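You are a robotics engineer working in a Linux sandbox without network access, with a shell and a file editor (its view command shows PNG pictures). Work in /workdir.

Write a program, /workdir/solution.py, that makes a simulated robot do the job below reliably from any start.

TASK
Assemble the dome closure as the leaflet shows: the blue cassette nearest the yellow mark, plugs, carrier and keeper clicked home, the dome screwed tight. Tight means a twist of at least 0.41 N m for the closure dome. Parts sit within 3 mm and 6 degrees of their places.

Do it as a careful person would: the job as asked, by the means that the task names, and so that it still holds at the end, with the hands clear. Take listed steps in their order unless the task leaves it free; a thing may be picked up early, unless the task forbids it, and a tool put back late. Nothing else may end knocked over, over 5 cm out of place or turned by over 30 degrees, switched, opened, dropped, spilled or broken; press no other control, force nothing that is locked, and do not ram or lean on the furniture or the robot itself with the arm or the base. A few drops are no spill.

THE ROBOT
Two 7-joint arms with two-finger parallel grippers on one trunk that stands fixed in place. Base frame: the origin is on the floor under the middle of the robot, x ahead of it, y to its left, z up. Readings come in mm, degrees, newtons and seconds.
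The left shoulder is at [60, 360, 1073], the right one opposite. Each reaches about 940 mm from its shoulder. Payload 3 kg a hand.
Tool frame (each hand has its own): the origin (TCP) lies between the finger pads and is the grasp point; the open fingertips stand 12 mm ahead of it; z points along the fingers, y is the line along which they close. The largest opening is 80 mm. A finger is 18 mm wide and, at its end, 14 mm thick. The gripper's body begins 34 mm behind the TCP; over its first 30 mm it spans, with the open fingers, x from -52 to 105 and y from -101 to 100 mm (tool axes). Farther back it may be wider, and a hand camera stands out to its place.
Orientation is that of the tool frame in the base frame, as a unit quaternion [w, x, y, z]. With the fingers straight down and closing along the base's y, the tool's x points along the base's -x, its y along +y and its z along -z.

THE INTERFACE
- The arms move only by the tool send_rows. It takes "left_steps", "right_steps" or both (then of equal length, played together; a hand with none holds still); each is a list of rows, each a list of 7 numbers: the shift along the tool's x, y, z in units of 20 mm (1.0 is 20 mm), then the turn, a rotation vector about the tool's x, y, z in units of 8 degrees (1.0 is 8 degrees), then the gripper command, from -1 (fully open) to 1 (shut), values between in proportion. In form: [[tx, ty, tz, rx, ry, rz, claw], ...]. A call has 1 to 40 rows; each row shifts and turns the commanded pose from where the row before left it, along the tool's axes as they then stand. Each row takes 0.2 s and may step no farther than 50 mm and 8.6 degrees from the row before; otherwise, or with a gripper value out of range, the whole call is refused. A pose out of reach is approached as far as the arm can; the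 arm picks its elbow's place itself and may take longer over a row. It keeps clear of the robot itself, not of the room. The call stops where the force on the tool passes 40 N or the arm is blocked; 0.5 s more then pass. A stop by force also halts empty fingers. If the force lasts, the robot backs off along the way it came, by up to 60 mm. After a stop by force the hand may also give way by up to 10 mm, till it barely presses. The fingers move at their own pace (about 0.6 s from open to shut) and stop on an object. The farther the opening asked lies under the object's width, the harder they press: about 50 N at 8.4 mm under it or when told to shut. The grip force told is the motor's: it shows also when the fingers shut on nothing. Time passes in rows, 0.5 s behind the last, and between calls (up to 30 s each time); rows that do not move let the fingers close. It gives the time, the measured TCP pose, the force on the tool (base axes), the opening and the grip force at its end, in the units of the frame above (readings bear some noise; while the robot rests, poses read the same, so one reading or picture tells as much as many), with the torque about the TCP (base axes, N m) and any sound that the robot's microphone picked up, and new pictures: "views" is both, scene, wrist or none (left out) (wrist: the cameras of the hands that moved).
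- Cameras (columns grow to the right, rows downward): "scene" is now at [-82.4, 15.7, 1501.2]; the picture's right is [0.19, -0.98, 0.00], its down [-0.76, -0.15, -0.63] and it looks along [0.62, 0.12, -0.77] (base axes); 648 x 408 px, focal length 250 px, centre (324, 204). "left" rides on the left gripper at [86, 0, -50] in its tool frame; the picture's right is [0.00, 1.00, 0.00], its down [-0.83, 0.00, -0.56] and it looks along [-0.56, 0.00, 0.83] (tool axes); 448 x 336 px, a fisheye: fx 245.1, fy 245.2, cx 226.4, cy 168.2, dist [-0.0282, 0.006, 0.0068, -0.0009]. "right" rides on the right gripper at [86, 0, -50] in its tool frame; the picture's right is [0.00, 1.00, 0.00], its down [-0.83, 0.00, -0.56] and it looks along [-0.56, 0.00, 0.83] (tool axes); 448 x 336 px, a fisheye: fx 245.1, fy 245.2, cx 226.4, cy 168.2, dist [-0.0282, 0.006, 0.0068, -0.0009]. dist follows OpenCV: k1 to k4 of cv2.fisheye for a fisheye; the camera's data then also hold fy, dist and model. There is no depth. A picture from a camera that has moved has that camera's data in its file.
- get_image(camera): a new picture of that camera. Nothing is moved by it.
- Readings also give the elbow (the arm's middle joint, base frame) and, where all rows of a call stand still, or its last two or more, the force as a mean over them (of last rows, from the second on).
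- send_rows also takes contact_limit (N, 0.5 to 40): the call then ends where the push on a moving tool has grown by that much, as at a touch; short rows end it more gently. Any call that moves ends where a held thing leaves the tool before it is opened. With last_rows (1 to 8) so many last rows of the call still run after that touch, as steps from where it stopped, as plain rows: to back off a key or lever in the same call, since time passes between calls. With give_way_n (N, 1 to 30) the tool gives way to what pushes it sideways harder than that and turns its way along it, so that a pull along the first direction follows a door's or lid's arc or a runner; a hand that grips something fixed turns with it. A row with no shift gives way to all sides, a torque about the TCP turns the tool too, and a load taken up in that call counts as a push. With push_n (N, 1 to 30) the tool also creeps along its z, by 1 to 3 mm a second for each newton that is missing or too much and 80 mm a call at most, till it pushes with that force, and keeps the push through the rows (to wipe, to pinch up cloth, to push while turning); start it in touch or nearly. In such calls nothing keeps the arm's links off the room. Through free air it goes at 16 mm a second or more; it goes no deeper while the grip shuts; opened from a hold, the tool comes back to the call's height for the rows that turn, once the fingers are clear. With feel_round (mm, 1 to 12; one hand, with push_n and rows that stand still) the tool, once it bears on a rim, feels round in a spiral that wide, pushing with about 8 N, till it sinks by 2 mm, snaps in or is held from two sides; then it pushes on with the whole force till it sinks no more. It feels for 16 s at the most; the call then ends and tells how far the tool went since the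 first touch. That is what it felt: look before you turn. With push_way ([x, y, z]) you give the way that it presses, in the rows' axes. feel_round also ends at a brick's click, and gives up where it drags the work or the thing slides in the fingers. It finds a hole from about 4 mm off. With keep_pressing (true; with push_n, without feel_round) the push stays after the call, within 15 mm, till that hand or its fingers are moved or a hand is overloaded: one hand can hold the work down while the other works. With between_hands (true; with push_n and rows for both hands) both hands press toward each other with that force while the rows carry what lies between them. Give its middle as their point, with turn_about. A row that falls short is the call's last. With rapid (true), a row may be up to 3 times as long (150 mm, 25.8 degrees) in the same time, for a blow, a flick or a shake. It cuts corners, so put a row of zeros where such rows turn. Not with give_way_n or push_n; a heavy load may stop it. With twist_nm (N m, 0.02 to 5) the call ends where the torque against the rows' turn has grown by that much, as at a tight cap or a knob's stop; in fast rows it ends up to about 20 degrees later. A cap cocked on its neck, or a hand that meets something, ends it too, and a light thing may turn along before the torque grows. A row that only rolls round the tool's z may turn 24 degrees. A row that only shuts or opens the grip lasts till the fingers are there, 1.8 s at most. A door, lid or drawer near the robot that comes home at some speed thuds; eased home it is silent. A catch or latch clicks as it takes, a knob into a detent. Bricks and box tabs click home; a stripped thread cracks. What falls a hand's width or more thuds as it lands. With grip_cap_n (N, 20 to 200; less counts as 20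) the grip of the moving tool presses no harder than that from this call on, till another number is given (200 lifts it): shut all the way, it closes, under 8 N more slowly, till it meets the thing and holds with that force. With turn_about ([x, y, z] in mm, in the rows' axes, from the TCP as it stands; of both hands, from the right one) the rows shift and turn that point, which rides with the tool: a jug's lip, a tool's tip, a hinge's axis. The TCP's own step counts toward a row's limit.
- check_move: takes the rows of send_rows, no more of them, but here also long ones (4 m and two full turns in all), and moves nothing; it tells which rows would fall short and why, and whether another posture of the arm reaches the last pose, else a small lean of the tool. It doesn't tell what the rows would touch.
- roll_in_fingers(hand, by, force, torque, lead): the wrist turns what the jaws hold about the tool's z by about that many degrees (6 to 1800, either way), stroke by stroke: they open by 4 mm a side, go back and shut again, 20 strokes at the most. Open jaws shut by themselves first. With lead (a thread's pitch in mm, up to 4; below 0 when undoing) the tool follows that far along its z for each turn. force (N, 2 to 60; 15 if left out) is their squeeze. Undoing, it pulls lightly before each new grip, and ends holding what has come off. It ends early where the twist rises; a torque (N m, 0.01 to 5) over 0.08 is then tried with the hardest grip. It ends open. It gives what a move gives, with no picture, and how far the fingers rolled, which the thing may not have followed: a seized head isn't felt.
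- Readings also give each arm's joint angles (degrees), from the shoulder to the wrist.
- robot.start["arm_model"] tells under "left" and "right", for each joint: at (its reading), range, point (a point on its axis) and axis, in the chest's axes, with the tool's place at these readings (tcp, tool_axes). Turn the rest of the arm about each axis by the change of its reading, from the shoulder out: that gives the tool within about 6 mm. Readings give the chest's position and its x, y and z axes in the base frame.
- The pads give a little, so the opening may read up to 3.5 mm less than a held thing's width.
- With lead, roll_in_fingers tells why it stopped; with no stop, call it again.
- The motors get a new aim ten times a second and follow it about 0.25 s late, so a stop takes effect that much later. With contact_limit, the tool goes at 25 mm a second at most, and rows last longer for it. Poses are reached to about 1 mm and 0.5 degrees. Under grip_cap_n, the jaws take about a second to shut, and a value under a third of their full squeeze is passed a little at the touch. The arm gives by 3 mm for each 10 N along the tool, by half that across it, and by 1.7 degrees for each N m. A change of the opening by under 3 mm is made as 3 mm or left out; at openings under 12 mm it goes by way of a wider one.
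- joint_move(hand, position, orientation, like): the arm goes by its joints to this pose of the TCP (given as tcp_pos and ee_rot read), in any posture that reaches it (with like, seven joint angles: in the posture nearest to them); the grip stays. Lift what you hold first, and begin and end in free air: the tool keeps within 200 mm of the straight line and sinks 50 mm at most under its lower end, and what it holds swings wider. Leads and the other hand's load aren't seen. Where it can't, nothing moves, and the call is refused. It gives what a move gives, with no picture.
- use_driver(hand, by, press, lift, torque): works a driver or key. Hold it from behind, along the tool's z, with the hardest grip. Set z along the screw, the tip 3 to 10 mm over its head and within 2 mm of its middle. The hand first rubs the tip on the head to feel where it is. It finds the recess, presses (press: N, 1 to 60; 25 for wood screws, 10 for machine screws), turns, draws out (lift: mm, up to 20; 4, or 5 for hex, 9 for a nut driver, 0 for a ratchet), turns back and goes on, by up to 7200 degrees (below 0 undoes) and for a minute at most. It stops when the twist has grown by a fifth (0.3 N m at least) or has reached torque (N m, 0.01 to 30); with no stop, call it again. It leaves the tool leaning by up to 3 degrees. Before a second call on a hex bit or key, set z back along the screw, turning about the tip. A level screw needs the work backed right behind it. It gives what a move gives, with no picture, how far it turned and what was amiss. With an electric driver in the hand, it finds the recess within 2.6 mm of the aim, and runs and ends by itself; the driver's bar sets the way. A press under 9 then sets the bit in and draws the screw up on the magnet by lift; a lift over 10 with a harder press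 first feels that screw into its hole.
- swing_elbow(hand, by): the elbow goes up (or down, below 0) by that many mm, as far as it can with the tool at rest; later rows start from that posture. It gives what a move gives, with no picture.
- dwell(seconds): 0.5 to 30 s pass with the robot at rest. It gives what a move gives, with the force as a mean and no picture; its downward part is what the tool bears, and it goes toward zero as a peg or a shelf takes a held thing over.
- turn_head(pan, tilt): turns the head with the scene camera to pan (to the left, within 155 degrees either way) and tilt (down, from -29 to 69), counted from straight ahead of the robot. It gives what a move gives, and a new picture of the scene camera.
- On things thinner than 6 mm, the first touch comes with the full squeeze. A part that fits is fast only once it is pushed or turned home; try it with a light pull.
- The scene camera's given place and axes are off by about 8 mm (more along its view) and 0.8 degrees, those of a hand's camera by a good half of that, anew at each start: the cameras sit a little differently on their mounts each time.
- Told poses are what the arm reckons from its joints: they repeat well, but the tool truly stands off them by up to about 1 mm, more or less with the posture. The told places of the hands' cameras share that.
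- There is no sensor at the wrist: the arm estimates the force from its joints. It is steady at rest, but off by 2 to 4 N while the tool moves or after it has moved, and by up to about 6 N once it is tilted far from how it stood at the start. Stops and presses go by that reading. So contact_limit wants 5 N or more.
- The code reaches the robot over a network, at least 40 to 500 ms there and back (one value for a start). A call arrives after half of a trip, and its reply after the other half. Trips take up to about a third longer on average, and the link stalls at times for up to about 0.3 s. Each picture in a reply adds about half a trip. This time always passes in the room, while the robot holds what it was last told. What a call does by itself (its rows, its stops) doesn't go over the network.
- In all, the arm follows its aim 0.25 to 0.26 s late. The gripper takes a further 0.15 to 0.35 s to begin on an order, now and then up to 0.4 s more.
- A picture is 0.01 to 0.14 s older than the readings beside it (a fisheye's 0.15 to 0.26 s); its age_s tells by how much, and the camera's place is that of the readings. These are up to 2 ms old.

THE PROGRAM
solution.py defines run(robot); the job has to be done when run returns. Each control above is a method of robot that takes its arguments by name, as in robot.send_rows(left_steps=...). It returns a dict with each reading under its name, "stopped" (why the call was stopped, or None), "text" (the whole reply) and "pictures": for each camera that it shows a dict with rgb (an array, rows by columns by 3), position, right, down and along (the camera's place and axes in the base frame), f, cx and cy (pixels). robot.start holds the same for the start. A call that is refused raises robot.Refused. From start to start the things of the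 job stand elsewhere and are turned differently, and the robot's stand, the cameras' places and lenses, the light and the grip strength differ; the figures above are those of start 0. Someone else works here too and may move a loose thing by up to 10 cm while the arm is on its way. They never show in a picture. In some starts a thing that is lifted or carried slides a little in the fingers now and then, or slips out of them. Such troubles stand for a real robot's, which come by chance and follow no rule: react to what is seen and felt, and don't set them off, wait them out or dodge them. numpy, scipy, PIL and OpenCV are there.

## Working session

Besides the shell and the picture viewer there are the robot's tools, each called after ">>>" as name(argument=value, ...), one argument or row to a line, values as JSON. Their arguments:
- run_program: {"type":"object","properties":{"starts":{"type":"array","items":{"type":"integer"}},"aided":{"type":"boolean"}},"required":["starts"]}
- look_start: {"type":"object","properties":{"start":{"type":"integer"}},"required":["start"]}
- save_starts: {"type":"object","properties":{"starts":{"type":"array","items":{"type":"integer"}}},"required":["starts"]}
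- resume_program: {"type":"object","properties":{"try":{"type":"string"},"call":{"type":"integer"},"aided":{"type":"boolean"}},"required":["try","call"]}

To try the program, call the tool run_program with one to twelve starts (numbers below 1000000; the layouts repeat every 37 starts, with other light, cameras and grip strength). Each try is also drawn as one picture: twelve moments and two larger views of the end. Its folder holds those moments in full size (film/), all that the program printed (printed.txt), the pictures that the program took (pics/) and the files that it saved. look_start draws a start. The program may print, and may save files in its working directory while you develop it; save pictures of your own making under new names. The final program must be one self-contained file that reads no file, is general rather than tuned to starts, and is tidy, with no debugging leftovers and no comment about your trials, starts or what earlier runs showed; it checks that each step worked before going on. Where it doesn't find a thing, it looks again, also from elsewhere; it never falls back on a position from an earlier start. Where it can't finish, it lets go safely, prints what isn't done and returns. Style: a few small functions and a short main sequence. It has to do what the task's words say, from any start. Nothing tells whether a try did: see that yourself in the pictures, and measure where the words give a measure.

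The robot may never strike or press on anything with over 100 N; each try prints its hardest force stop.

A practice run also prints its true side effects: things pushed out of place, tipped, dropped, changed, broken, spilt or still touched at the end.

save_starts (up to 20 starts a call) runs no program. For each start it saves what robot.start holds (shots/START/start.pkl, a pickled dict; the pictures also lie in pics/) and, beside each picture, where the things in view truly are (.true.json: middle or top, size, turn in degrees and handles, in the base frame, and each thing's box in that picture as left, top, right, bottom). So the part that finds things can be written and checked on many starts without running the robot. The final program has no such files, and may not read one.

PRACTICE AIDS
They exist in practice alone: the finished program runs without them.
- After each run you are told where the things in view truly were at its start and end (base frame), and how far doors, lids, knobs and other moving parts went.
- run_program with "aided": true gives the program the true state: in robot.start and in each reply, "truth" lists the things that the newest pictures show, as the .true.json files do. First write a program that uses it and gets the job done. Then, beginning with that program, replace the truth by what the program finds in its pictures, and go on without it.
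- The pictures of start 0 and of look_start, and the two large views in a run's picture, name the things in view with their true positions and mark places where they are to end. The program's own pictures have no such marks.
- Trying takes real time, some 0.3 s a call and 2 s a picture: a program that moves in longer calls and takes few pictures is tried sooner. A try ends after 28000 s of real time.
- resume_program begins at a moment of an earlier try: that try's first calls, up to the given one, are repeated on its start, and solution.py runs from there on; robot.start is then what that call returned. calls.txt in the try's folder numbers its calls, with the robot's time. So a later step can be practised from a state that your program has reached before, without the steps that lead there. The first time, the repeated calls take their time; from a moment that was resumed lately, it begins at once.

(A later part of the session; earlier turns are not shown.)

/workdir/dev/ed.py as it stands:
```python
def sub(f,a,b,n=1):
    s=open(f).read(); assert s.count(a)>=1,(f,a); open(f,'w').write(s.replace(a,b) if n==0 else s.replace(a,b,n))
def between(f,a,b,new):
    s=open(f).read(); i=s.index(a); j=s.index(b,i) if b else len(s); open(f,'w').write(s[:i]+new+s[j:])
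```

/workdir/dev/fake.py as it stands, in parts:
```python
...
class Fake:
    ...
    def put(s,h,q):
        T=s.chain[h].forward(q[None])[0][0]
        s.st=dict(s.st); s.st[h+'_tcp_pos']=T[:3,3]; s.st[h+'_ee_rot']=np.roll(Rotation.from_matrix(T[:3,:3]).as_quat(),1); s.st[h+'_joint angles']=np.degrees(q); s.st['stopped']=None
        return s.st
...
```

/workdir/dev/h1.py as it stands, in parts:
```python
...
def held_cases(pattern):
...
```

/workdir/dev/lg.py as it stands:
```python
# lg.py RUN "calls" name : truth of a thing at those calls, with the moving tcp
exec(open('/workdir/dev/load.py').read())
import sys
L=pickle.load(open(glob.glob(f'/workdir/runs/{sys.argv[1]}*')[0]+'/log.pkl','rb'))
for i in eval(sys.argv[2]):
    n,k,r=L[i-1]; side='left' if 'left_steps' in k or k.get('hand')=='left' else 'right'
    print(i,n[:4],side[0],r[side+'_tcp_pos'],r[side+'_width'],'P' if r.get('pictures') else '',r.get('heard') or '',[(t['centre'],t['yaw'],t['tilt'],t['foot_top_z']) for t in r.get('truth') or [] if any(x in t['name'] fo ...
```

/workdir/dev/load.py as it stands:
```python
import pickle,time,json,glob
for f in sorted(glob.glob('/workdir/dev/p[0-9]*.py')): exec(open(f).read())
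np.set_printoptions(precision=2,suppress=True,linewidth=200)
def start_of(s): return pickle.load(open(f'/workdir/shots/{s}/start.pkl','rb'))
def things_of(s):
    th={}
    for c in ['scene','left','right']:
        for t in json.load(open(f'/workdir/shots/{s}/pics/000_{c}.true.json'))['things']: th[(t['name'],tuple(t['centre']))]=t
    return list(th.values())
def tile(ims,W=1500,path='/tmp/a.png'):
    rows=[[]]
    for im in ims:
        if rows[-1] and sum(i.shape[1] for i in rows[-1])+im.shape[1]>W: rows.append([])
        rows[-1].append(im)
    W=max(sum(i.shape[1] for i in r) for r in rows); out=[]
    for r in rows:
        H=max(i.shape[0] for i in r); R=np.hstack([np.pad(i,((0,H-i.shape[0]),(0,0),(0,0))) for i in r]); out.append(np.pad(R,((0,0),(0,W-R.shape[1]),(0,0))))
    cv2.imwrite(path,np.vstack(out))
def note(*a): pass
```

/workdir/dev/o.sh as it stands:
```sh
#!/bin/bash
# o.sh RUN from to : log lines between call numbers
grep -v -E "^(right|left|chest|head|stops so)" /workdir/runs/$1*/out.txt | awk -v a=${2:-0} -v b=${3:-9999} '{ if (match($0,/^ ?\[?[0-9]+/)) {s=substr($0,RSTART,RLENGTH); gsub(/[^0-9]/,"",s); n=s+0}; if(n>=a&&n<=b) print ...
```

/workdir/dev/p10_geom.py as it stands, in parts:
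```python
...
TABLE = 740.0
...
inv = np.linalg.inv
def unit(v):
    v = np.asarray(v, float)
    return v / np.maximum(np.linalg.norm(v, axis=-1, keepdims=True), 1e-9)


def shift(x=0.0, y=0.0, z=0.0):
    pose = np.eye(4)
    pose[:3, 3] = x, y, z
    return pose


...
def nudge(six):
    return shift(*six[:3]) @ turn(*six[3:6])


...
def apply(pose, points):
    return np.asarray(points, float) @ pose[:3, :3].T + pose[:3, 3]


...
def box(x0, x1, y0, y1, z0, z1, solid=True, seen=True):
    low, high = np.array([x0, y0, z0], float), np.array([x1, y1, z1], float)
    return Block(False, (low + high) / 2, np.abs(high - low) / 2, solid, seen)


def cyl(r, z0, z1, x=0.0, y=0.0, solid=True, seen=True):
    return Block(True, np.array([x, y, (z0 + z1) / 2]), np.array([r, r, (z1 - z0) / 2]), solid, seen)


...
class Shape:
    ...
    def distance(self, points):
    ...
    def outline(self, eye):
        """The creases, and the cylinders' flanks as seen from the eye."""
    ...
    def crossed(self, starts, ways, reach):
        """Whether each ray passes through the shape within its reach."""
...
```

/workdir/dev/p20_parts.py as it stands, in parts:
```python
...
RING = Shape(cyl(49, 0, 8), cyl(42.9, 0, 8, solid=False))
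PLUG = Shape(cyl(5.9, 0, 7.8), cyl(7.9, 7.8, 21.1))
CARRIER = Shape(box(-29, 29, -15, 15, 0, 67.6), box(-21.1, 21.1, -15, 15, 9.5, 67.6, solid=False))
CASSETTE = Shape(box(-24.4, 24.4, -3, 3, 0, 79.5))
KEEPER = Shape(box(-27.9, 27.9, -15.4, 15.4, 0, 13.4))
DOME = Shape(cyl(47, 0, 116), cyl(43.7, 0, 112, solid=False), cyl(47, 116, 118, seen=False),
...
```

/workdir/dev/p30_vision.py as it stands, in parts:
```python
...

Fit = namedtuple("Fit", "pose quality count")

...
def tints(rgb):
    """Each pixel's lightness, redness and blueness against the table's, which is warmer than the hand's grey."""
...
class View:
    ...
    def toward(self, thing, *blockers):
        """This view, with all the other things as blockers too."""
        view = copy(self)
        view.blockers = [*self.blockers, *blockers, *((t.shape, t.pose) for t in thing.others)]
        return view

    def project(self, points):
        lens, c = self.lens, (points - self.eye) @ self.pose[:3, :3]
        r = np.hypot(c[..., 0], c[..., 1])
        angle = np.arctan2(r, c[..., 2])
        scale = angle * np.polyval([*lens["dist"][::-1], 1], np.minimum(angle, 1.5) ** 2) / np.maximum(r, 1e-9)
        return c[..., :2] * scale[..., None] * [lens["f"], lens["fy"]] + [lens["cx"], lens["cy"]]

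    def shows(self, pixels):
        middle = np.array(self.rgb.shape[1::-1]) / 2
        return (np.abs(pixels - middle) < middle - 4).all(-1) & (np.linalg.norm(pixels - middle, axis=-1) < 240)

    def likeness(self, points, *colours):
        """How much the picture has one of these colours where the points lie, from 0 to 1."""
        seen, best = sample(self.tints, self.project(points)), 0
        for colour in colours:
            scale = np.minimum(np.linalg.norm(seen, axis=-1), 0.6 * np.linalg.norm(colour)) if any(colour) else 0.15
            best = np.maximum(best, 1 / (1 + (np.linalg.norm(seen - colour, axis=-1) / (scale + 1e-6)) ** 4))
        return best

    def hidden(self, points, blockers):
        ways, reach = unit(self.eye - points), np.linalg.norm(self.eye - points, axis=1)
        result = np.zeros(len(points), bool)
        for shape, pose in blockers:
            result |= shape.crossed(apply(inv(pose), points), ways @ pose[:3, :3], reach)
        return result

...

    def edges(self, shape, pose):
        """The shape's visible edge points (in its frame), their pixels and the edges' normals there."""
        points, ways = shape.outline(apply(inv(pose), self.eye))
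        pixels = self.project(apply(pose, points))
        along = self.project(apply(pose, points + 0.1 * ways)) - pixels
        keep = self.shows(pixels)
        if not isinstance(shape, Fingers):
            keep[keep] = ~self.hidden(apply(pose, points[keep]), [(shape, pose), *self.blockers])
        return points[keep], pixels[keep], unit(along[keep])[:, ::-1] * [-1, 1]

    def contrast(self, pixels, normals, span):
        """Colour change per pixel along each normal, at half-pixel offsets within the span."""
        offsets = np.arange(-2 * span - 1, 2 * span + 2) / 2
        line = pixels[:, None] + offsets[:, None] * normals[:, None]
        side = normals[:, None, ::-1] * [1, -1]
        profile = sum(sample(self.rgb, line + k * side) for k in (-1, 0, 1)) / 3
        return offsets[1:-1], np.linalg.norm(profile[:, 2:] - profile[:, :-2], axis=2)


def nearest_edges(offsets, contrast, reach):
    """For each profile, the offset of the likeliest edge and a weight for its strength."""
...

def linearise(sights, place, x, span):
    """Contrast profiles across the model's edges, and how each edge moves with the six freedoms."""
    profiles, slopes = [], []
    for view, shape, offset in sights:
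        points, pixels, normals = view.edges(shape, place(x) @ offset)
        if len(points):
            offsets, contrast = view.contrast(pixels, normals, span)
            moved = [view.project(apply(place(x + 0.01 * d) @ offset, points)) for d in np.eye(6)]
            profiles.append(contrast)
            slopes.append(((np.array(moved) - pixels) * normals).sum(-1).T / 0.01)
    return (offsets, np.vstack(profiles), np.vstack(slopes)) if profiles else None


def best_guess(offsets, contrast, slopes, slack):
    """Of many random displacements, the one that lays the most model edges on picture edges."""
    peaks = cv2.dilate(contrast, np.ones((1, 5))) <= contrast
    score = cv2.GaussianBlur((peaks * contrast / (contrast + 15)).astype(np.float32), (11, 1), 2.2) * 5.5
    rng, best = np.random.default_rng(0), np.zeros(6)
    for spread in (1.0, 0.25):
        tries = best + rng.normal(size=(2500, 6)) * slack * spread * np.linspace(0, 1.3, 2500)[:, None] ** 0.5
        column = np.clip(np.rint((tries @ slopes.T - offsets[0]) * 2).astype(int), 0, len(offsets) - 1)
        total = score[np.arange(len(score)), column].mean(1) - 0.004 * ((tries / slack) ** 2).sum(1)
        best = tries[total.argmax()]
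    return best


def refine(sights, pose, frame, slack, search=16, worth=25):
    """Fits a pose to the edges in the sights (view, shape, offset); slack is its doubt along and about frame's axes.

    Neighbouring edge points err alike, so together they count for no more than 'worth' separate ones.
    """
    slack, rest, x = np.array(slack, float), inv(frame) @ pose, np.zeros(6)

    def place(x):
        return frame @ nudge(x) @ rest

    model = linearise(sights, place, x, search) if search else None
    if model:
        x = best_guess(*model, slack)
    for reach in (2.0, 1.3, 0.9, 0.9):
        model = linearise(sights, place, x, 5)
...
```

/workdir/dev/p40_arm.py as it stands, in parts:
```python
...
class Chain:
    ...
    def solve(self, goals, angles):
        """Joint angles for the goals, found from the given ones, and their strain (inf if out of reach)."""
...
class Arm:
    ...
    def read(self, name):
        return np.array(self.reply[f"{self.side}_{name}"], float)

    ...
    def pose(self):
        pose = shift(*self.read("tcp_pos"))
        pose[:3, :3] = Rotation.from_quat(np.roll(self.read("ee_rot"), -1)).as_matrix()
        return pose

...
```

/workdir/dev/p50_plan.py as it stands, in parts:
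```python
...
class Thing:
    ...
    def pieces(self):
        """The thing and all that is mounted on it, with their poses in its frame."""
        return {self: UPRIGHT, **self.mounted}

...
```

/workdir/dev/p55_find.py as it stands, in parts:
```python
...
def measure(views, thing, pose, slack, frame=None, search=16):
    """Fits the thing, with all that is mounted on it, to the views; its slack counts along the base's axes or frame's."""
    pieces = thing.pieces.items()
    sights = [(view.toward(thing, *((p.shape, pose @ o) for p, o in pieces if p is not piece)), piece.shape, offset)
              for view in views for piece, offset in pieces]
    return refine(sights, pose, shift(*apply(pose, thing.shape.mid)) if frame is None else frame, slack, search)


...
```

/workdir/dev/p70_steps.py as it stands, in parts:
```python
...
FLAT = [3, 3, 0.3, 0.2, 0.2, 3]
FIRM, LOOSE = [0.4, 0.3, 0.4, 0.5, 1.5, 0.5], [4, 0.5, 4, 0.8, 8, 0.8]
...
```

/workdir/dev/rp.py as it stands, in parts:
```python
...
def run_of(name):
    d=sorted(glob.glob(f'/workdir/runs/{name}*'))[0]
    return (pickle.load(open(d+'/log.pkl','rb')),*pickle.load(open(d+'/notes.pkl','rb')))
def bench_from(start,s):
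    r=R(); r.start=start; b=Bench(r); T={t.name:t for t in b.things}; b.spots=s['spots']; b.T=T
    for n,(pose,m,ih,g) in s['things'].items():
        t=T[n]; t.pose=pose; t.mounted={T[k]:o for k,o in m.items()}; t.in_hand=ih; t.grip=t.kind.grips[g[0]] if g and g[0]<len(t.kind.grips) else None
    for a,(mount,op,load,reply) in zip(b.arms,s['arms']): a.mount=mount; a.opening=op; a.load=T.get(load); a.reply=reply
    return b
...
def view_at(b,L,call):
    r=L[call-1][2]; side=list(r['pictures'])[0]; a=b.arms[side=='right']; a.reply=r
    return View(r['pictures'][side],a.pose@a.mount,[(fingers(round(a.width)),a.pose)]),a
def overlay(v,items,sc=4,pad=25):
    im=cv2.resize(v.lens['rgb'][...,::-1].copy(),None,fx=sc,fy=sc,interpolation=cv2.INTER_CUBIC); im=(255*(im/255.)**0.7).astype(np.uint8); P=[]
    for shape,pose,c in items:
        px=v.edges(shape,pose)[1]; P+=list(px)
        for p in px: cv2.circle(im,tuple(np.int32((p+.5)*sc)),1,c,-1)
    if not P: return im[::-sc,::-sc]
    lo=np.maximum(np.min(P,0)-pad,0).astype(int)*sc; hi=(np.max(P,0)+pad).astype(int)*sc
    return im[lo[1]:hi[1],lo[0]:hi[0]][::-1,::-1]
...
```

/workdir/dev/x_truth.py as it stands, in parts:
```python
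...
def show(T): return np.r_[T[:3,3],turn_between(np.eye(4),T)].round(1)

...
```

```bash
cd /workdir/dev; ./o.sh 030_start45 195 235 150 | grep -v "base"; python lg.py 030_start45 "list(range(200,212))" green | cut -c1-200
```

```text
 197 stand found q0.77 n417 [-0.2 -0.1 -0.2 0.1 -0. 0.7] E[-1. 1. -0.]
 200 stand tracked q0.65 n315 [0.7 0.3 0. -0. 0. 0. ] E[-0. 1. -0.]
 203 green cassette held q0.71 n116 [0.1 0.1 0.1 -0.2 -0.7 -0.1] E[1. 1. 0.]
 203 green cassette loose q0.75 n114 [-0.8 0.1 -2.3 -0.4 1. 0. ] E[0. 1. 2.]
 206 green cassette held q0.53 n117 [0. -0.1 -0. 0.3 0.3 0.1] E[-1. 1. 5.]
 206 green cassette loose q0.77 n119 [-0.6 -0.1 2.2 0.3 1.8 0.1] E[-0. 1. 2.]
 208 green cassette held q0.73 n119 [-0. -0. 0. 0. 0. 0.] E[0. 1. 2.]
 208 green cassette loose q0.73 n119 [-0.2 -0. 0.1 0. 0.1 0. ] E[0. 1. 2.]
[210] in (0, 0) [696. -7.4 874.6] F[1. 1. -0.] w48.0 touch 
 210 off [0.2 0.2 2. 0.1 -0.2 -0. ]
 213 green cassette seated q0.60 n64 [-0.1 0.2 -1.4 -0.5 0. 0. ] E[0. 2. -2.]
 213 PLAN orange cassette left [0] 0.8 direct
 217 stand found q0.76 n393 [-0.3 -0.1 -0.2 0. 0. 0.1] E[-1. 1. -0.]
 220 stand tracked q0.55 n337 [0.4 -0.1 -0.1 -0. 0. 0.1] E[-0. 1. -0.]
 223 orange cassette held q0.81 n117 [0. 0.1 0. -0.2 -0.9 0. ] E[-0. 1. -0.]
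 223 orange cassette loose q0.79 n117 [0.5 0. -0. -0.3 -1.2 0.1] E[-0. 1. -0.]
 226 orange cassette held q0.49 n117 [0. -0.1 0. 0.2 0.3 0.1] E[0. 1. 3.]
 226 orange cassette loose q0.75 n117 [-1. -0.1 1.1 0.2 2.1 -0. ] E[0. 1. 2.]
 228 orange cassette held q0.73 n117 [-0. 0. 0. 0. 0.1 -0. ] E[-0. 1. 1.]
 228 orange cassette loose q0.73 n118 [-0.2 0. 0.1 0. 0.1 -0. ] E[-0. 1. 1.]
[230] in (0, 0) [701.8 -1. 873.6] F[1. 1. 1.] w48.0 touch 
 230 off [0.2 -0.4 1.7 -0.2 -0.1 0.2]
 233 orange cassette seated q0.67 n86 [0.7 0.3 2.9 -1.4 0. -0.2] E[-0. 1. 3.]
 233 PLAN blue cassette left [0] 0.8 direct
200 send l [523.0, 296.0, 823.9] 64.1 P  [([529.0, 299.0, 788.0], -66.0, 0, [748.0, 828.0])]
201 send l [522.9, 296.0, 824.0] 48.2   [([530.0, 298.0, 788.0], -66.0, 0, [748.0, 828.0])]
202 send l [522.8, 296.1, 868.5] 48.2   [([529.0, 298.0, 833.0], -66.0, 0, [792.0, 873.0])]
203 send l [522.9, 296.1, 868.5] 48.2 P  [([529.0, 298.0, 832.0], -66.0, 0, [792.0, 873.0])]
204 send l [695.3, -8.4, 958.4] 48.0   [([691.0, -14.0, 918.0], 138.0, 1, [878.0, 958.0])]
205 send l [695.1, -8.3, 944.0] 48.0   [([691.0, -14.0, 903.0], 138.0, 1, [863.0, 943.0])]
206 send l [695.2, -8.3, 944.1] 48.0 P  [([691.0, -14.0, 903.0], 138.0, 1, [863.0, 944.0])]
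207 send l [696.2, -8.3, 933.7] 48.0   [([691.0, -15.0, 893.0], 138.0, 1, [853.0, 933.0])]
208 send l [696.3, -8.3, 933.9] 48.0 P  [([691.0, -15.0, 893.0], 138.0, 1, [853.0, 933.0])]
209 send l [696.4, -7.2, 932.9] 48.0   [([691.0, -14.0, 892.0], 138.0, 1, [852.0, 932.0])]
210 send l [696.0, -7.4, 874.6] 48.0   [([691.0, -14.0, 834.0], 138.0, 1, [794.0, 874.0])]
211 send l [696.1, -7.4, 874.6] 59.0   [([690.0, -15.0, 834.0], 138.0, 0, [794.0, 874.0])]
```

```bash
cd /workdir/dev; cat > h2.py <<'EOF'
exec(open('rp.py').read())
def cover(v,th,pose):
    ins,outs=[],[]
    for piece,off in th.pieces.items():
        view=v.toward(th,*((p.shape,pose@o) for p,o in th.pieces.items() if p is not piece)); P=pose@off; sh=piece.shape
        eye=apply(inv(P),v.eye); pts,ways=sh.outline(eye); rays=pts-eye
        side=unit(np.cross(ways,rays))*np.linalg.norm(rays,axis=1,keepdims=True)*3/245
        pr=np.vstack([pts+side,pts-side]); W=apply(P,pr)
        ok=view.shows(view.project(W))&~view.hidden(W,view.blockers)
        pr,W=pr[ok],W[ok]
        if not len(pr): continue
        inside=sh.crossed(np.tile(eye,(len(pr),1)),unit(pr-eye),1e3)
        like=view.likeness(W[None],piece.colour)[0]
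        ins+=list(like[inside]); outs+=list(like[~inside])
    return np.mean(ins or [0]),np.mean(outs or [0])
rng=np.random.default_rng(0); res={}
for d in sorted(glob.glob(f'/workdir/runs/{sys.argv[1]}*')):
    L,start,N=run_of(d.split('/')[-1])
    for rec,s in N:
        if isinstance(rec,tuple) and rec[1] in('tracked','found') and rec[3] is not None and L[s['n']-1][2].get('pictures') and rec[4]:
            b=bench_from(start,s); v,a=view_at(b,L,s['n']); th=b.T[rec[0]]; pose=rec[2][0]
            if a.pose[2,3]>TABLE+190 and not a.load or np.abs(apply(pose,th.shape.mid)-rec[4][0]['centre']).max()>3: continue
            f=measure([v],th,pose,FLAT); t=rng.uniform(0,6.3); r=rng.uniform(12,50)
            bad=measure([v],th,shift(r*np.cos(t),r*np.sin(t))@pose,FLAT)
            if np.linalg.norm((bad.pose-pose)[:3,3])<3: continue
            res.setdefault((th.name.split()[-1],rec[1]),[]).append([f.quality,*cover(v,th,f.pose),bad.quality,*cover(v,th,bad.pose),f.count,int(d[-2:]),s['n']])
pickle.dump(res,open('/tmp/h2.pkl','wb'))
for k in sorted(res):
    r=np.array(res[k]); p=lambda x,q:np.percentile(x,q).round(2)
    print(k,len(r),'true q',p(r[:,0],[0,10,50]),'in',p(r[:,1],[0,10,50]),'in-out',p(r[:,1]-r[:,2],[0,10,50]),'| bad q',p(r[:,3],[50,90,100]),'in',p(r[:,4],[50,90,100]),'in-out',p(r[:,4]-r[:,5],[50,90,100]))
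EOF
export OMP_NUM_THREADS=1 OPENBLAS_NUM_THREADS=1; time python h2.py 030
```

```text
('base', 'found') 55 true q [0.41 0.47 0.58] in [0.23 0.32 0.82] in-out [0.13 0.24 0.51] | bad q [0.12 0.17 0.23] in [0.38 0.6  0.73] in-out [0.05 0.21 0.29]
('base', 'tracked') 54 true q [0.41 0.49 0.59] in [0.22 0.31 0.8 ] in-out [0.1  0.2  0.55] | bad q [0.13 0.22 0.34] in [0.36 0.61 0.82] in-out [0.1  0.24 0.38]
('carrier', 'found') 8 true q [0.41 0.49 0.59] in [0.02 0.03 0.39] in-out [-0.53 -0.46  0.27] | bad q [0.12 0.2  0.24] in [0.25 0.43 0.43] in-out [0.   0.11 0.12]
('carrier', 'tracked') 8 true q [0.43 0.46 0.61] in [0.05 0.08 0.11] in-out [-0.48 -0.47 -0.4 ] | bad q [0.14 0.22 0.23] in [0.3  0.44 0.55] in-out [-0.04  0.09  0.23]
('cassette', 'found') 1 true q [0.82 0.82 0.82] in [0.95 0.95 0.95] in-out [0.94 0.94 0.94] | bad q [0.14 0.14 0.14] in [0.13 0.13 0.13] in-out [-0.01 -0.01 -0.01]
('cassette', 'tracked') 1 true q [0.86 0.86 0.86] in [0.68 0.68 0.68] in-out [0.3 0.3 0.3] | bad q [0.13 0.13 0.13] in [0.14 0.14 0.14] in-out [-0.09 -0.09 -0.09]
('dome', 'found') 7 true q [0.54 0.6  0.74] in [0.07 0.21 0.44] in-out [-0.06  0.01  0.18] | bad q [0.05 0.27 0.35] in [0.35 0.5  0.56] in-out [0.01 0.07 0.1 ]
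('dome', 'tracked') 7 true q [0.45 0.45 0.61] in [0.01 0.13 0.36] in-out [-0.14 -0.07  0.07] | bad q [0.06 0.18 0.32] in [0.36 0.64 0.72] in-out [0.02 0.12 0.16]
('keeper', 'found') 5 true q [0.55 0.62 0.76] in [0.03 0.05 0.07] in-out [-0.56 -0.56 -0.31] | bad q [0.03 0.14 0.2 ] in [0.52 0.64 0.66] in-out [0.02 0.13 0.16]
('keeper', 'tracked') 5 true q [0.54 0.54 0.6 ] in [0.03 0.03 0.03] in-out [-0.54 -0.54 -0.36] | bad q [0.14 0.27 0.33] in [0.37 0.59 0.66] in-out [0.08 0.16 0.21]
('plug', 'found') 32 true q [0.43 0.56 0.63] in [0.86 0.88 0.92] in-out [0.8  0.84 0.88] | bad q [0.03 0.08 0.13] in [0.   0.07 0.3 ] in-out [-0.  0.  0.]
('plug', 'tracked') 29 true q [0.33 0.43 0.53] in [0.72 0.78 0.89] in-out [0.69 0.71 0.84] | bad q [0.08 0.18 0.22] in [0.01 0.19 0.63] in-out [-0.    0.    0.14]
('ring', 'found') 10 true q [0.56 0.68 0.73] in [0.29 0.59 0.75] in-out [0.09 0.5  0.71] | bad q [0.08 0.15 0.2 ] in [0.11 0.22 0.3 ] in-out [0.01 0.02 0.03]
('ring', 'tracked') 9 true q [0.6  0.61 0.64] in [0.61 0.61 0.74] in-out [0.54 0.55 0.71] | bad q [0.08 0.11 0.14] in [0.11 0.31 0.41] in-out [0.   0.05 0.06]
('stand', 'found') 15 true q [0.44 0.65 0.72] in [0.38 0.4  0.73] in-out [0.27 0.34 0.66] | bad q [0.17 0.22 0.31] in [0.3  0.42 0.44] in-out [0.03 0.11 0.17]
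('stand', 'tracked') 15 true q [0.51 0.53 0.62] in [0.02 0.19 0.4 ] in-out [-0.18  0.04  0.27] | bad q [0.15 0.26 0.33] in [0.18 0.39 0.43] in-out [-0.01  0.12  0.18]
real	2m1.817s
user	1m59.339s
sys	0m1.655s
```

```bash
cd /workdir/dev; cat > q2.py <<'EOF'
exec(open('rp.py').read())
for d in sorted(glob.glob(f'/workdir/runs/{sys.argv[1]}*')):
    L=pickle.load(open(d+'/log.pkl','rb'))
    for i,(n,k,r) in enumerate(L):
        for l in r['text'].split('\n'):
            if 'reach' in l and not (d.endswith('41') and i>170):
                s='left' if l.startswith('left') else 'right'
                print(d[-2:],i+1,len(k.get(s+'_steps',[])),l[l.index('can:')+4:][:150] if 'can:' in l else l[:150],np.round(r[s+'_joint angles']).astype(int),np.round(r[s+'_tcp_pos']).astype(int))
EOF
python q2.py 030 | head -40; python - <<'EOF'
exec(open('/workdir/dev/rp.py').read())
L,start,N=run_of('030_start43'); print(start['arm_model']['right']['range'])
for d in ('030_start43','030_start45','030_start44'):
  L,start,N=run_of(d)
  for side in('left','right'):
    T=[]
    for n,k,r in L[12:]:
        p=(r.get('pictures') or {}).get(side)
        if p:
            rgb=cv2.GaussianBlur(p['rgb'].astype(np.float32),(0,0),0.7); v=np.log(rgb+4)@np.float32([[1/12,1,0],[1/12,-1,-1],[1/12,0,1]])
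            T.append((v-tints(rgb))[v[...,0]>np.median(v[...,0])].mean(0))
    T=np.array(T); print(d,side,len(T),np.median(T[:2],0),np.percentile(T,[5,25,50,75,95],axis=0).T.round(2).tolist().__repr__()[:0],*[np.percentile(T[:,c],[5,25,50,75,95]) for c in range(3)])
EOF
```

```text
43 190 3  row 3 (row 3: the arm is stretched; short by 5.0 mm and 0.0 degrees) [ 12  55  10  25  -9 100   1] [ 793 -168 1128]
43 192 4  row 1 (row 1: the arm is stretched; short by 7.0 mm and 0.0 degrees) [12 53  9 28 -8 99  1] [ 791 -169 1133]
[[-164.0, 164.0], [-99.0, 99.0], [-164.0, 164.0], [6.0, 174.0], [-164.0, 164.0], [-33.0, 179.0], [-209.0, 119.0]]
030_start43 left 31 [ 1.27  0.1  -0.2 ]  [1.12 1.22 1.25 1.27 1.28] [0.1  0.1  0.1  0.21 0.21] [-0.37 -0.36 -0.2  -0.2  -0.2 ]
030_start43 right 18 [ 1.26  0.07 -0.14]  [1.24 1.25 1.26 1.27 1.27] [0.07 0.07 0.07 0.07 0.17] [-0.29 -0.14 -0.13 -0.13 -0.13]
030_start45 left 52 [ 1.31  0.06 -0.14]  [0.95 1.19 1.23 1.3  1.32] [-0.05 -0.02  0.06  0.07  0.17] [-0.31 -0.24 -0.14 -0.09  0.04]
030_start45 right 22 [ 1.3   0.1  -0.17]  [1.09 1.21 1.27 1.29 1.31] [0.01 0.1  0.1  0.11 0.22] [-0.35 -0.18 -0.17 -0.17 -0.01]
030_start44 left 21 [ 1.32 -0.02 -0.03]  [0.97 1.09 1.16 1.28 1.34] [-0.08  0.01  0.01  0.12  0.12] [-0.26 -0.25 -0.09 -0.09  0.03]
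030_start44 right 74 [ 1.28  0.07 -0.14]  [0.98 1.13 1.21 1.25 1.29] [-0.01  0.07  0.07  0.18  0.19] [-0.33 -0.3  -0.14 -0.14  0.05]
```

```bash
cd /workdir/dev; cat > h3.py <<'EOF'
exec(open('h1.py').read().split("\nif __n"+"ame__")[0])
ims=[]
for run,n,b,v,a,th,pose,tr in held_cases(sys.argv[1]+'*'):
    if (int(run),n) in eval(sys.argv[2]):
        f=measure([v],th,pose,LOOSE,a.pose); f0=measure([v],th,pose,FIRM,a.pose)
        print(run,n,round(f0.quality,2),round(f.quality,2),show(inv(a.pose)@f.pose@inv(pose)@a.pose))
        im=overlay(v.toward(th),[(th.shape,pose,(0,255,0)),(th.shape,f.pose,(255,0,255))],sc=int(sys.argv[3]),pad=15); ims.append(np.ascontiguousarray(im))
tile(ims,1400)
EOF
python h3.py 030 "[(37,247),(41,104),(46,327),(45,206),(42,65),(37,270)]" 4
```

```text
37 247 0.33 0.74 [-1.5  0.1  1.2  0.1 -2.8 -0.1]
37 270 0.3 0.54 [-1.1  0.3  1.5 -0.2 -1.3  0.2]
41 104 0.27 0.32 [ 1.   0.2 -0.7 -0.1  1.  -0. ]
42 65 0.37 0.55 [ 0.6 -0.1 -0.9  0.   4.8 -0. ]
45 206 0.47 0.77 [-0.6 -0.   2.3  0.1  1.1  0. ]
46 327 0.64 0.8 [-0.9  0.  -3.3 -0.3  1.3  0.1]
```

View /tmp/a.png

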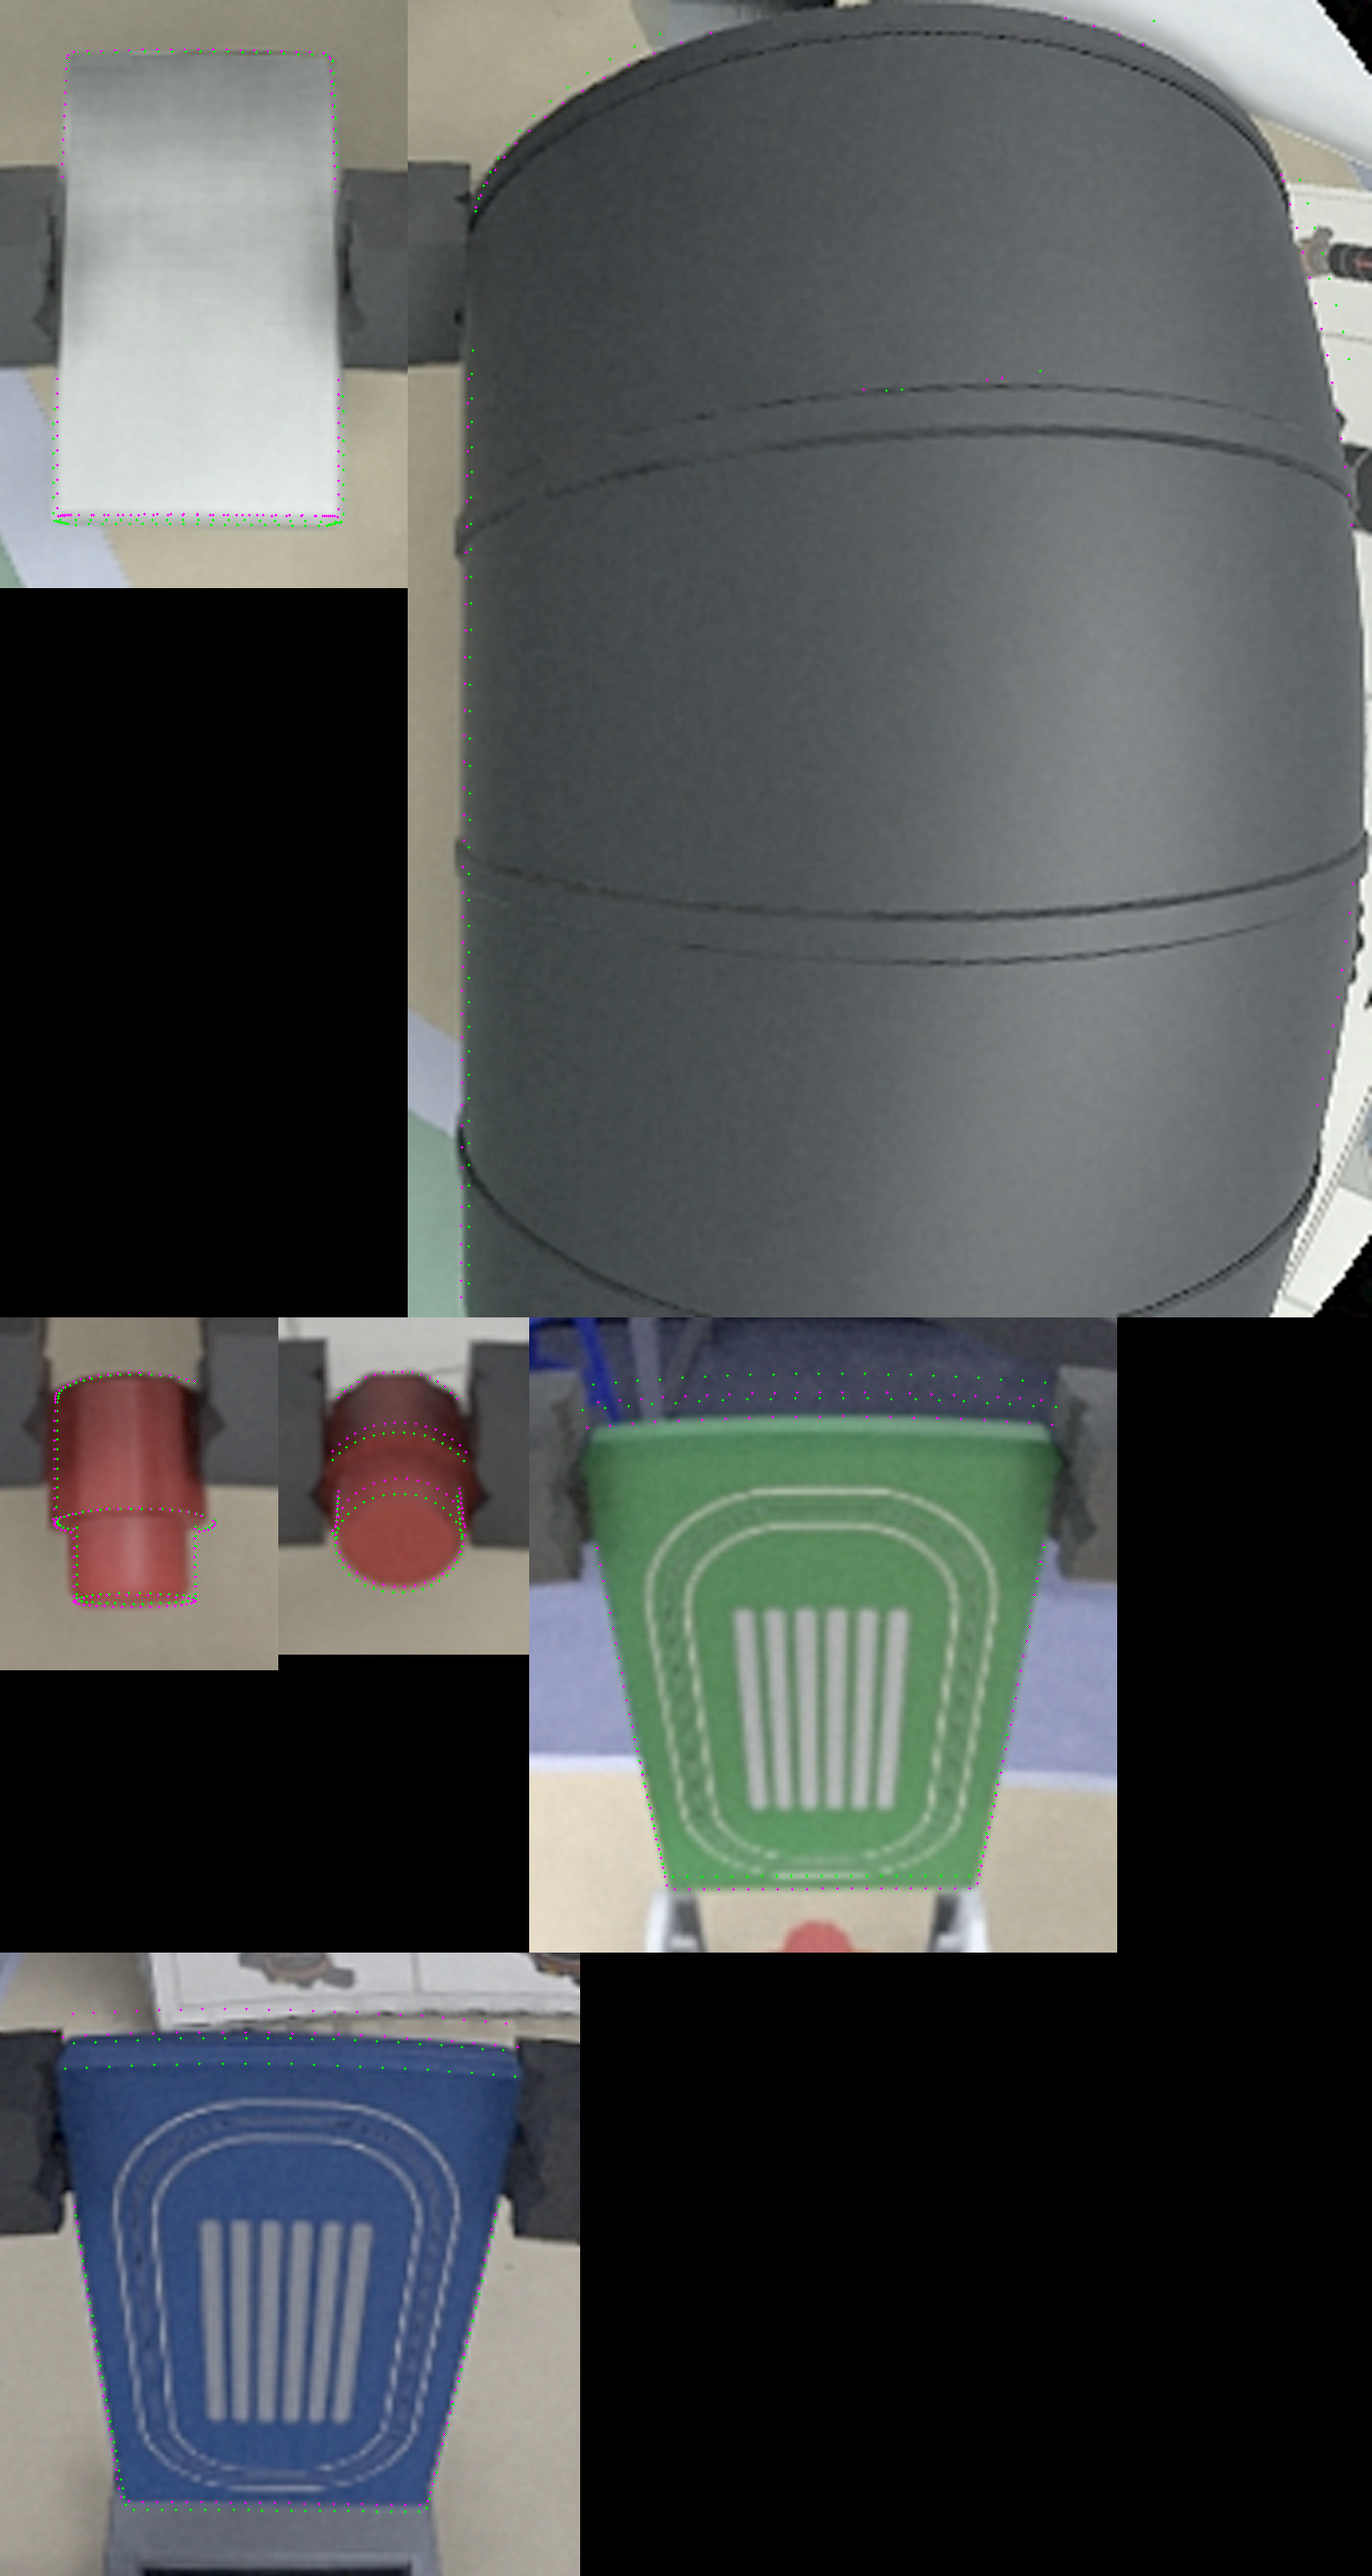

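```bash
cd /workdir/dev; cp p30_vision.py /tmp/p30_old.py; cat > /tmp/e.py <<'EOF'
import sys; sys.path.insert(0,'/workdir/dev')
from ed import *
P='p30_vision.py'
between(P,'    def edges(self','    def contrast','''    def edges(self, shape, pose):
        """The shape's visible edge points (in its frame), their pixels, the edges' normals there, and their weights.

        An edge counts for less where it is foreshortened, and where it is only a crease within the outline.
        """
        eye = apply(inv(pose), self.eye)
        points, ways = shape.outline(eye)
        pixels, rays = self.project(apply(pose, points)), unit(points - eye)
        along = self.project(apply(pose, points + 0.1 * ways)) - pixels
        keep, weights = self.shows(pixels), np.ones(len(points))
        if not isinstance(shape, Fingers):
            keep[keep] = ~self.hidden(apply(pose, points[keep]), [(shape, pose), *self.blockers])
            weights = np.linalg.norm(np.cross(ways, rays), axis=1) * np.where(shape.distance(points + rays) < 0, CREASE, 1)
        return points[keep], pixels[keep], unit(along[keep])[:, ::-1] * [-1, 1], weights[keep]

''')
sub(P,'Fit = namedtuple','CREASE = 0.3\nFit = namedtuple')
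between(P,'def linearise',None,'''def linearise(sights, place, x, span):
    """Contrast profiles across the model's edges, how each edge moves with the six freedoms, and its share."""
    profiles, slopes, shares = [], [], []
    for view, shape, offset in sights:
        points, pixels, normals, weights = view.edges(shape, place(x) @ offset)
        if len(points):
            offsets, contrast = view.contrast(pixels, normals, span)
            moved = [view.project(apply(place(x + 0.01 * d) @ offset, points)) for d in np.eye(6)]
            profiles.append(contrast)
            slopes.append(((np.array(moved) - pixels) * normals).sum(-1).T / 0.01)
            shares += list(weights)
    return (offsets, np.vstack(profiles), np.vstack(slopes), np.divide(shares, sum(shares))) if profiles else None


def best_guess(offsets, contrast, slopes, shares, slack):
    """Of many random displacements, the one that lays the most model edges on picture edges."""
    peaks = cv2.dilate(contrast, np.ones((1, 5))) <= contrast
    score = cv2.GaussianBlur((peaks * contrast / (contrast + 15)).astype(np.float32), (11, 1), 2.2) * 5.5
    rng, best = np.random.default_rng(0), np.zeros(6)
    for spread in (1.0, 0.25):
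        tries = best + rng.normal(size=(2500, 6)) * slack * spread * np.linspace(0, 1.3, 2500)[:, None] ** 0.5
        column = np.clip(np.rint((tries @ slopes.T - offsets[0]) * 2).astype(int), 0, len(offsets) - 1)
        total = score[np.arange(len(score)), column] @ shares - 0.004 * ((tries / slack) ** 2).sum(1)
        best = tries[total.argmax()]
    return best


def refine(sights, pose, frame, slack, search=16, worth=25):
    """Fits a pose to the edges in the sights (view, shape, offset); slack is its doubt along and about frame's axes.

    Neighbouring edge points err alike, so together they count for no more than 'worth' separate ones.
    """
    slack, rest, x = np.array(slack, float), inv(frame) @ pose, np.zeros(6)

    def place(x):
        return frame @ nudge(x) @ rest

    model = linearise(sights, place, x, search) if search else None
    if model:
        x = best_guess(*model, slack)
    for reach in (2.0, 1.3, 0.9, 0.9):
        model = linearise(sights, place, x, 5)
        if not model:
            return Fit(pose, 0.0, 0)
        found, strength = nearest_edges(*model[:2], reach)
        slopes, shares, step = *model[2:], np.zeros(6)
        for _ in range(5):
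            weight = min(worth, len(found)) * shares * strength / reach ** 2
            weight /= (1 + ((slopes @ step - found) / (0.6 * reach)) ** 2) ** 2
            normal = slopes.T @ (slopes * weight[:, None]) + np.diag(slack ** -2)
            step = np.linalg.solve(normal, slopes.T @ (weight * found) - x / slack ** 2)
        x = x + step
    agree = np.abs(slopes @ step - found) < 0.8
    return Fit(place(x), float(shares @ (strength * agree)), len(found))
''')
P='p20_parts.py'
sub(P,'cyl(5.9, 0, 7.8), cyl(7.9, 7.8, 21.1)','cyl(6, 0, 7.9), cyl(7.95, 7.9, 21.5)')
sub(P,'box(-24.4, 24.4, -3, 3, 0, 79.5)','box(-24.5, 24.5, -3, 3, 0, 79.8)')
sub(P,'box(-27.9, 27.9, -15.4, 15.4, 0, 13.4)','box(-27.9, 27.9, -15.4, 15.4, 0, 13.7)')
EOF
python /tmp/e.py; cat > h4.py <<'EOF'
exec(open('h1.py').read().split("\nif __n"+"ame__")[0])
cases=list(held_cases(sys.argv[1]+'*'))
for CREASE in eval(sys.argv[2]):
  res={}
  for run,n,b,v,a,th,pose,tr in cases:
    if not tr: continue
    k=th.name.split()[-1]
    f0,f=(measure([v],th,pose,s,a.pose) for s in([0.5,0.8,0.5,0.8,1.5,0.8],[4,0.8,4,0.8,8,0.8]))
    if f0.count<20: continue
    e=lambda p:np.linalg.norm(apply(p,th.shape.mid)-tr[0]['centre'])
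    res.setdefault(k,[]).append([f0.quality,f.quality-f0.quality,e(pose),e(f0.pose),e(f.pose),int(run),n])
  for k,r in res.items():
    r=np.array(r); p=lambda x,q:np.percentile(x,q).round(2)
    print(CREASE,k,len(r),'q',p(r[:,0],[0,10,50]),'gain',p(r[:,1],[50,90,100]),'err prior',p(r[:,2],[50,90]),'firm',p(r[:,3],[50,90]),'loose',p(r[:,4],[50,90,100]))
    for x in r[(r[:,1]>0.17)|(r[:,2]>2.5)]: print('      ',x)
EOF
export OMP_NUM_THREADS=1 OPENBLAS_NUM_THREADS=1; time python h4.py 030 "[1,0.3,0.1]"
```

```text
1 ring 25 q [0.62 0.64 0.68] gain [0.   0.02 0.02] err prior [0.88 1.4 ] firm [0.9  1.47] loose [0.9  1.53 1.69]
1 plug 62 q [0.36 0.51 0.65] gain [0.03 0.1  0.27] err prior [0.75 1.34] firm [0.71 1.36] loose [0.88 1.47 3.08]
       [  0.59   0.18   0.7    0.73   3.08  38.   255.  ]
       [ 0.39  0.17  1.53  1.5   1.44 42.   65.  ]
       [ 0.47  0.27  0.56  0.6   0.95 43.   97.  ]
       [  0.36   0.27   1.26   1.38   2.93  44.   107.  ]
       [  0.65   0.06   2.63   2.63   1.94  46.   203.  ]
1 carrier 18 q [0.45 0.52 0.61] gain [0.01 0.07 0.13] err prior [1.07 1.61] firm [0.95 1.31] loose [0.93 1.12 1.53]
1 cassette 48 q [0.37 0.52 0.69] gain [0.   0.15 0.35] err prior [0.86 1.64] firm [1.   1.64] loose [0.97 2.04 5.06]
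       [  0.43   0.21   0.75   0.93   0.94  42.   150.  ]
       [  0.45   0.29   4.88   4.99   2.16  45.   206.  ]
       [  0.43   0.28   4.87   4.94   2.02  45.   208.  ]
       [  0.37   0.35   3.36   3.44   1.69  45.   226.  ]
       [  0.38   0.33   2.98   3.13   1.33  45.   228.  ]
1 keeper 15 q [0.4  0.48 0.62] gain [0.09 0.19 0.37] err prior [0.88 1.55] firm [0.72 1.67] loose [0.79 3.02 3.87]
       [  0.4    0.37   1.51   1.79   3.87  37.   247.  ]
       [  0.73   0.2    0.89   0.72   0.58  37.   252.  ]
       [  0.47   0.17   1.34   1.3    1.45  44.   413.  ]
1 dome 17 q [0.23 0.55 0.64] gain [0.03 0.11 0.23] err prior [1.06 2.52] firm [1.06 1.47] loose [0.95 1.19 5.7 ]
       [  0.55   0.23   2.47   2.01   0.61  37.   270.  ]
       [  0.58   0.1    2.59   0.93   0.95  45.   292.  ]
       [  0.6    0.07   2.7    1.3    1.02  45.   294.  ]
0.3 ring 25 q [0.61 0.67 0.71] gain [0.   0.03 0.06] err prior [0.88 1.4 ] firm [0.9  1.45] loose [0.92 1.48 1.66]
0.3 plug 62 q [0.37 0.6  0.76] gain [0.01 0.1  0.31] err prior [0.75 1.34] firm [0.71 1.34] loose [1.03 1.82 3.07]
       [  0.59   0.18   0.7    0.73   3.07  38.   255.  ]
       [ 0.43  0.31  1.53  1.48  1.48 42.   65.  ]
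       [ 0.56  0.29  0.56  0.6   1.33 43.   97.  ]
       [  0.37   0.31   1.26   1.37   2.71  44.   107.  ]
       [  0.65   0.06   2.63   2.63   1.94  46.   203.  ]
0.3 carrier 18 q [0.48 0.57 0.67] gain [0.01 0.05 0.15] err prior [1.07 1.61] firm [0.99 1.32] loose [0.95 1.15 1.54]
0.3 cassette 48 q [0.43 0.68 0.82] gain [0.   0.08 0.43] err prior [0.86 1.64] firm [0.99 1.63] loose [0.96 1.5  5.06]
       [  0.52   0.32   4.88   4.99   2.23  45.   206.  ]
       [  0.46   0.35   4.87   4.93   2.1   45.   208.  ]
       [  0.43   0.43   3.36   3.46   1.29  45.   226.  ]
       [  0.45   0.37   2.98   3.15   1.44  45.   228.  ]
0.3 keeper 15 q [0.33 0.48 0.78] gain [0.02 0.09 0.44] err prior [0.88 1.55] firm [0.79 1.67] loose [0.99 2.91 6.48]
       [  0.33   0.44   1.51   1.7    3.87  37.   247.  ]
0.3 dome 17 q [0.23 0.55 0.65] gain [0.03 0.11 0.23] err prior [1.06 2.52] firm [1.06 1.47] loose [0.96 1.6  5.7 ]
       [  0.55   0.23   2.47   2.01   0.61  37.   270.  ]
       [  0.58   0.1    2.59   0.93   0.95  45.   292.  ]
       [  0.6    0.07   2.7    1.3    1.02  45.   294.  ]
0.1 ring 25 q [0.64 0.66 0.73] gain [0.   0.03 0.04] err prior [0.88 1.4 ] firm [0.91 1.45] loose [0.93 1.46 1.64]
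0.1 plug 62 q [0.37 0.61 0.8 ] gain [0.01 0.15 0.36] err prior [0.75 1.34] firm [0.72 1.33] loose [1.14 2.12 3.07]
       [  0.59   0.18   0.7    0.73   3.07  38.   255.  ]
       [ 0.47  0.36  1.53  1.49  1.45 42.   65.  ]
       [ 0.58  0.32  0.56  0.62  2.2  43.   97.  ]
       [  0.37   0.35   1.26   1.38   2.53  44.   107.  ]
       [  0.65   0.06   2.63   2.63   1.94  46.   203.  ]
0.1 carrier 18 q [0.48 0.57 0.68] gain [0.01 0.07 0.15] err prior [1.07 1.61] firm [1.   1.32] loose [0.97 1.16 1.55]
0.1 cassette 48 q [0.45 0.73 0.85] gain [0.   0.07 0.45] err prior [0.86 1.64] firm [0.99 1.63] loose [0.95 1.51 5.06]
       [  0.55   0.34   4.88   4.99   2.22  45.   206.  ]
       [  0.48   0.36   4.87   4.92   2.08  45.   208.  ]
       [  0.45   0.45   3.36   3.47   1.29  45.   226.  ]
       [  0.47   0.4    2.98   3.16   1.45  45.   228.  ]
0.1 keeper 15 q [0.33 0.49 0.82] gain [0.01 0.09 0.43] err prior [0.88 1.55] firm [0.78 1.65] loose [0.99 2.92 6.48]
       [  0.33   0.43   1.51   1.66   3.87  37.   247.  ]
0.1 dome 17 q [0.23 0.55 0.65] gain [0.03 0.11 0.23] err prior [1.06 2.52] firm [1.06 1.47] loose [0.96 1.61 5.7 ]
       [  0.55   0.23   2.47   2.01   0.61  37.   270.  ]
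       [  0.58   0.1    2.59   0.93   0.95  45.   292.  ]
       [  0.6    0.07   2.7    1.3    1.02  45.   294.  ]
real	1m9.067s
user	1m4.835s
sys	0m2.691s
```

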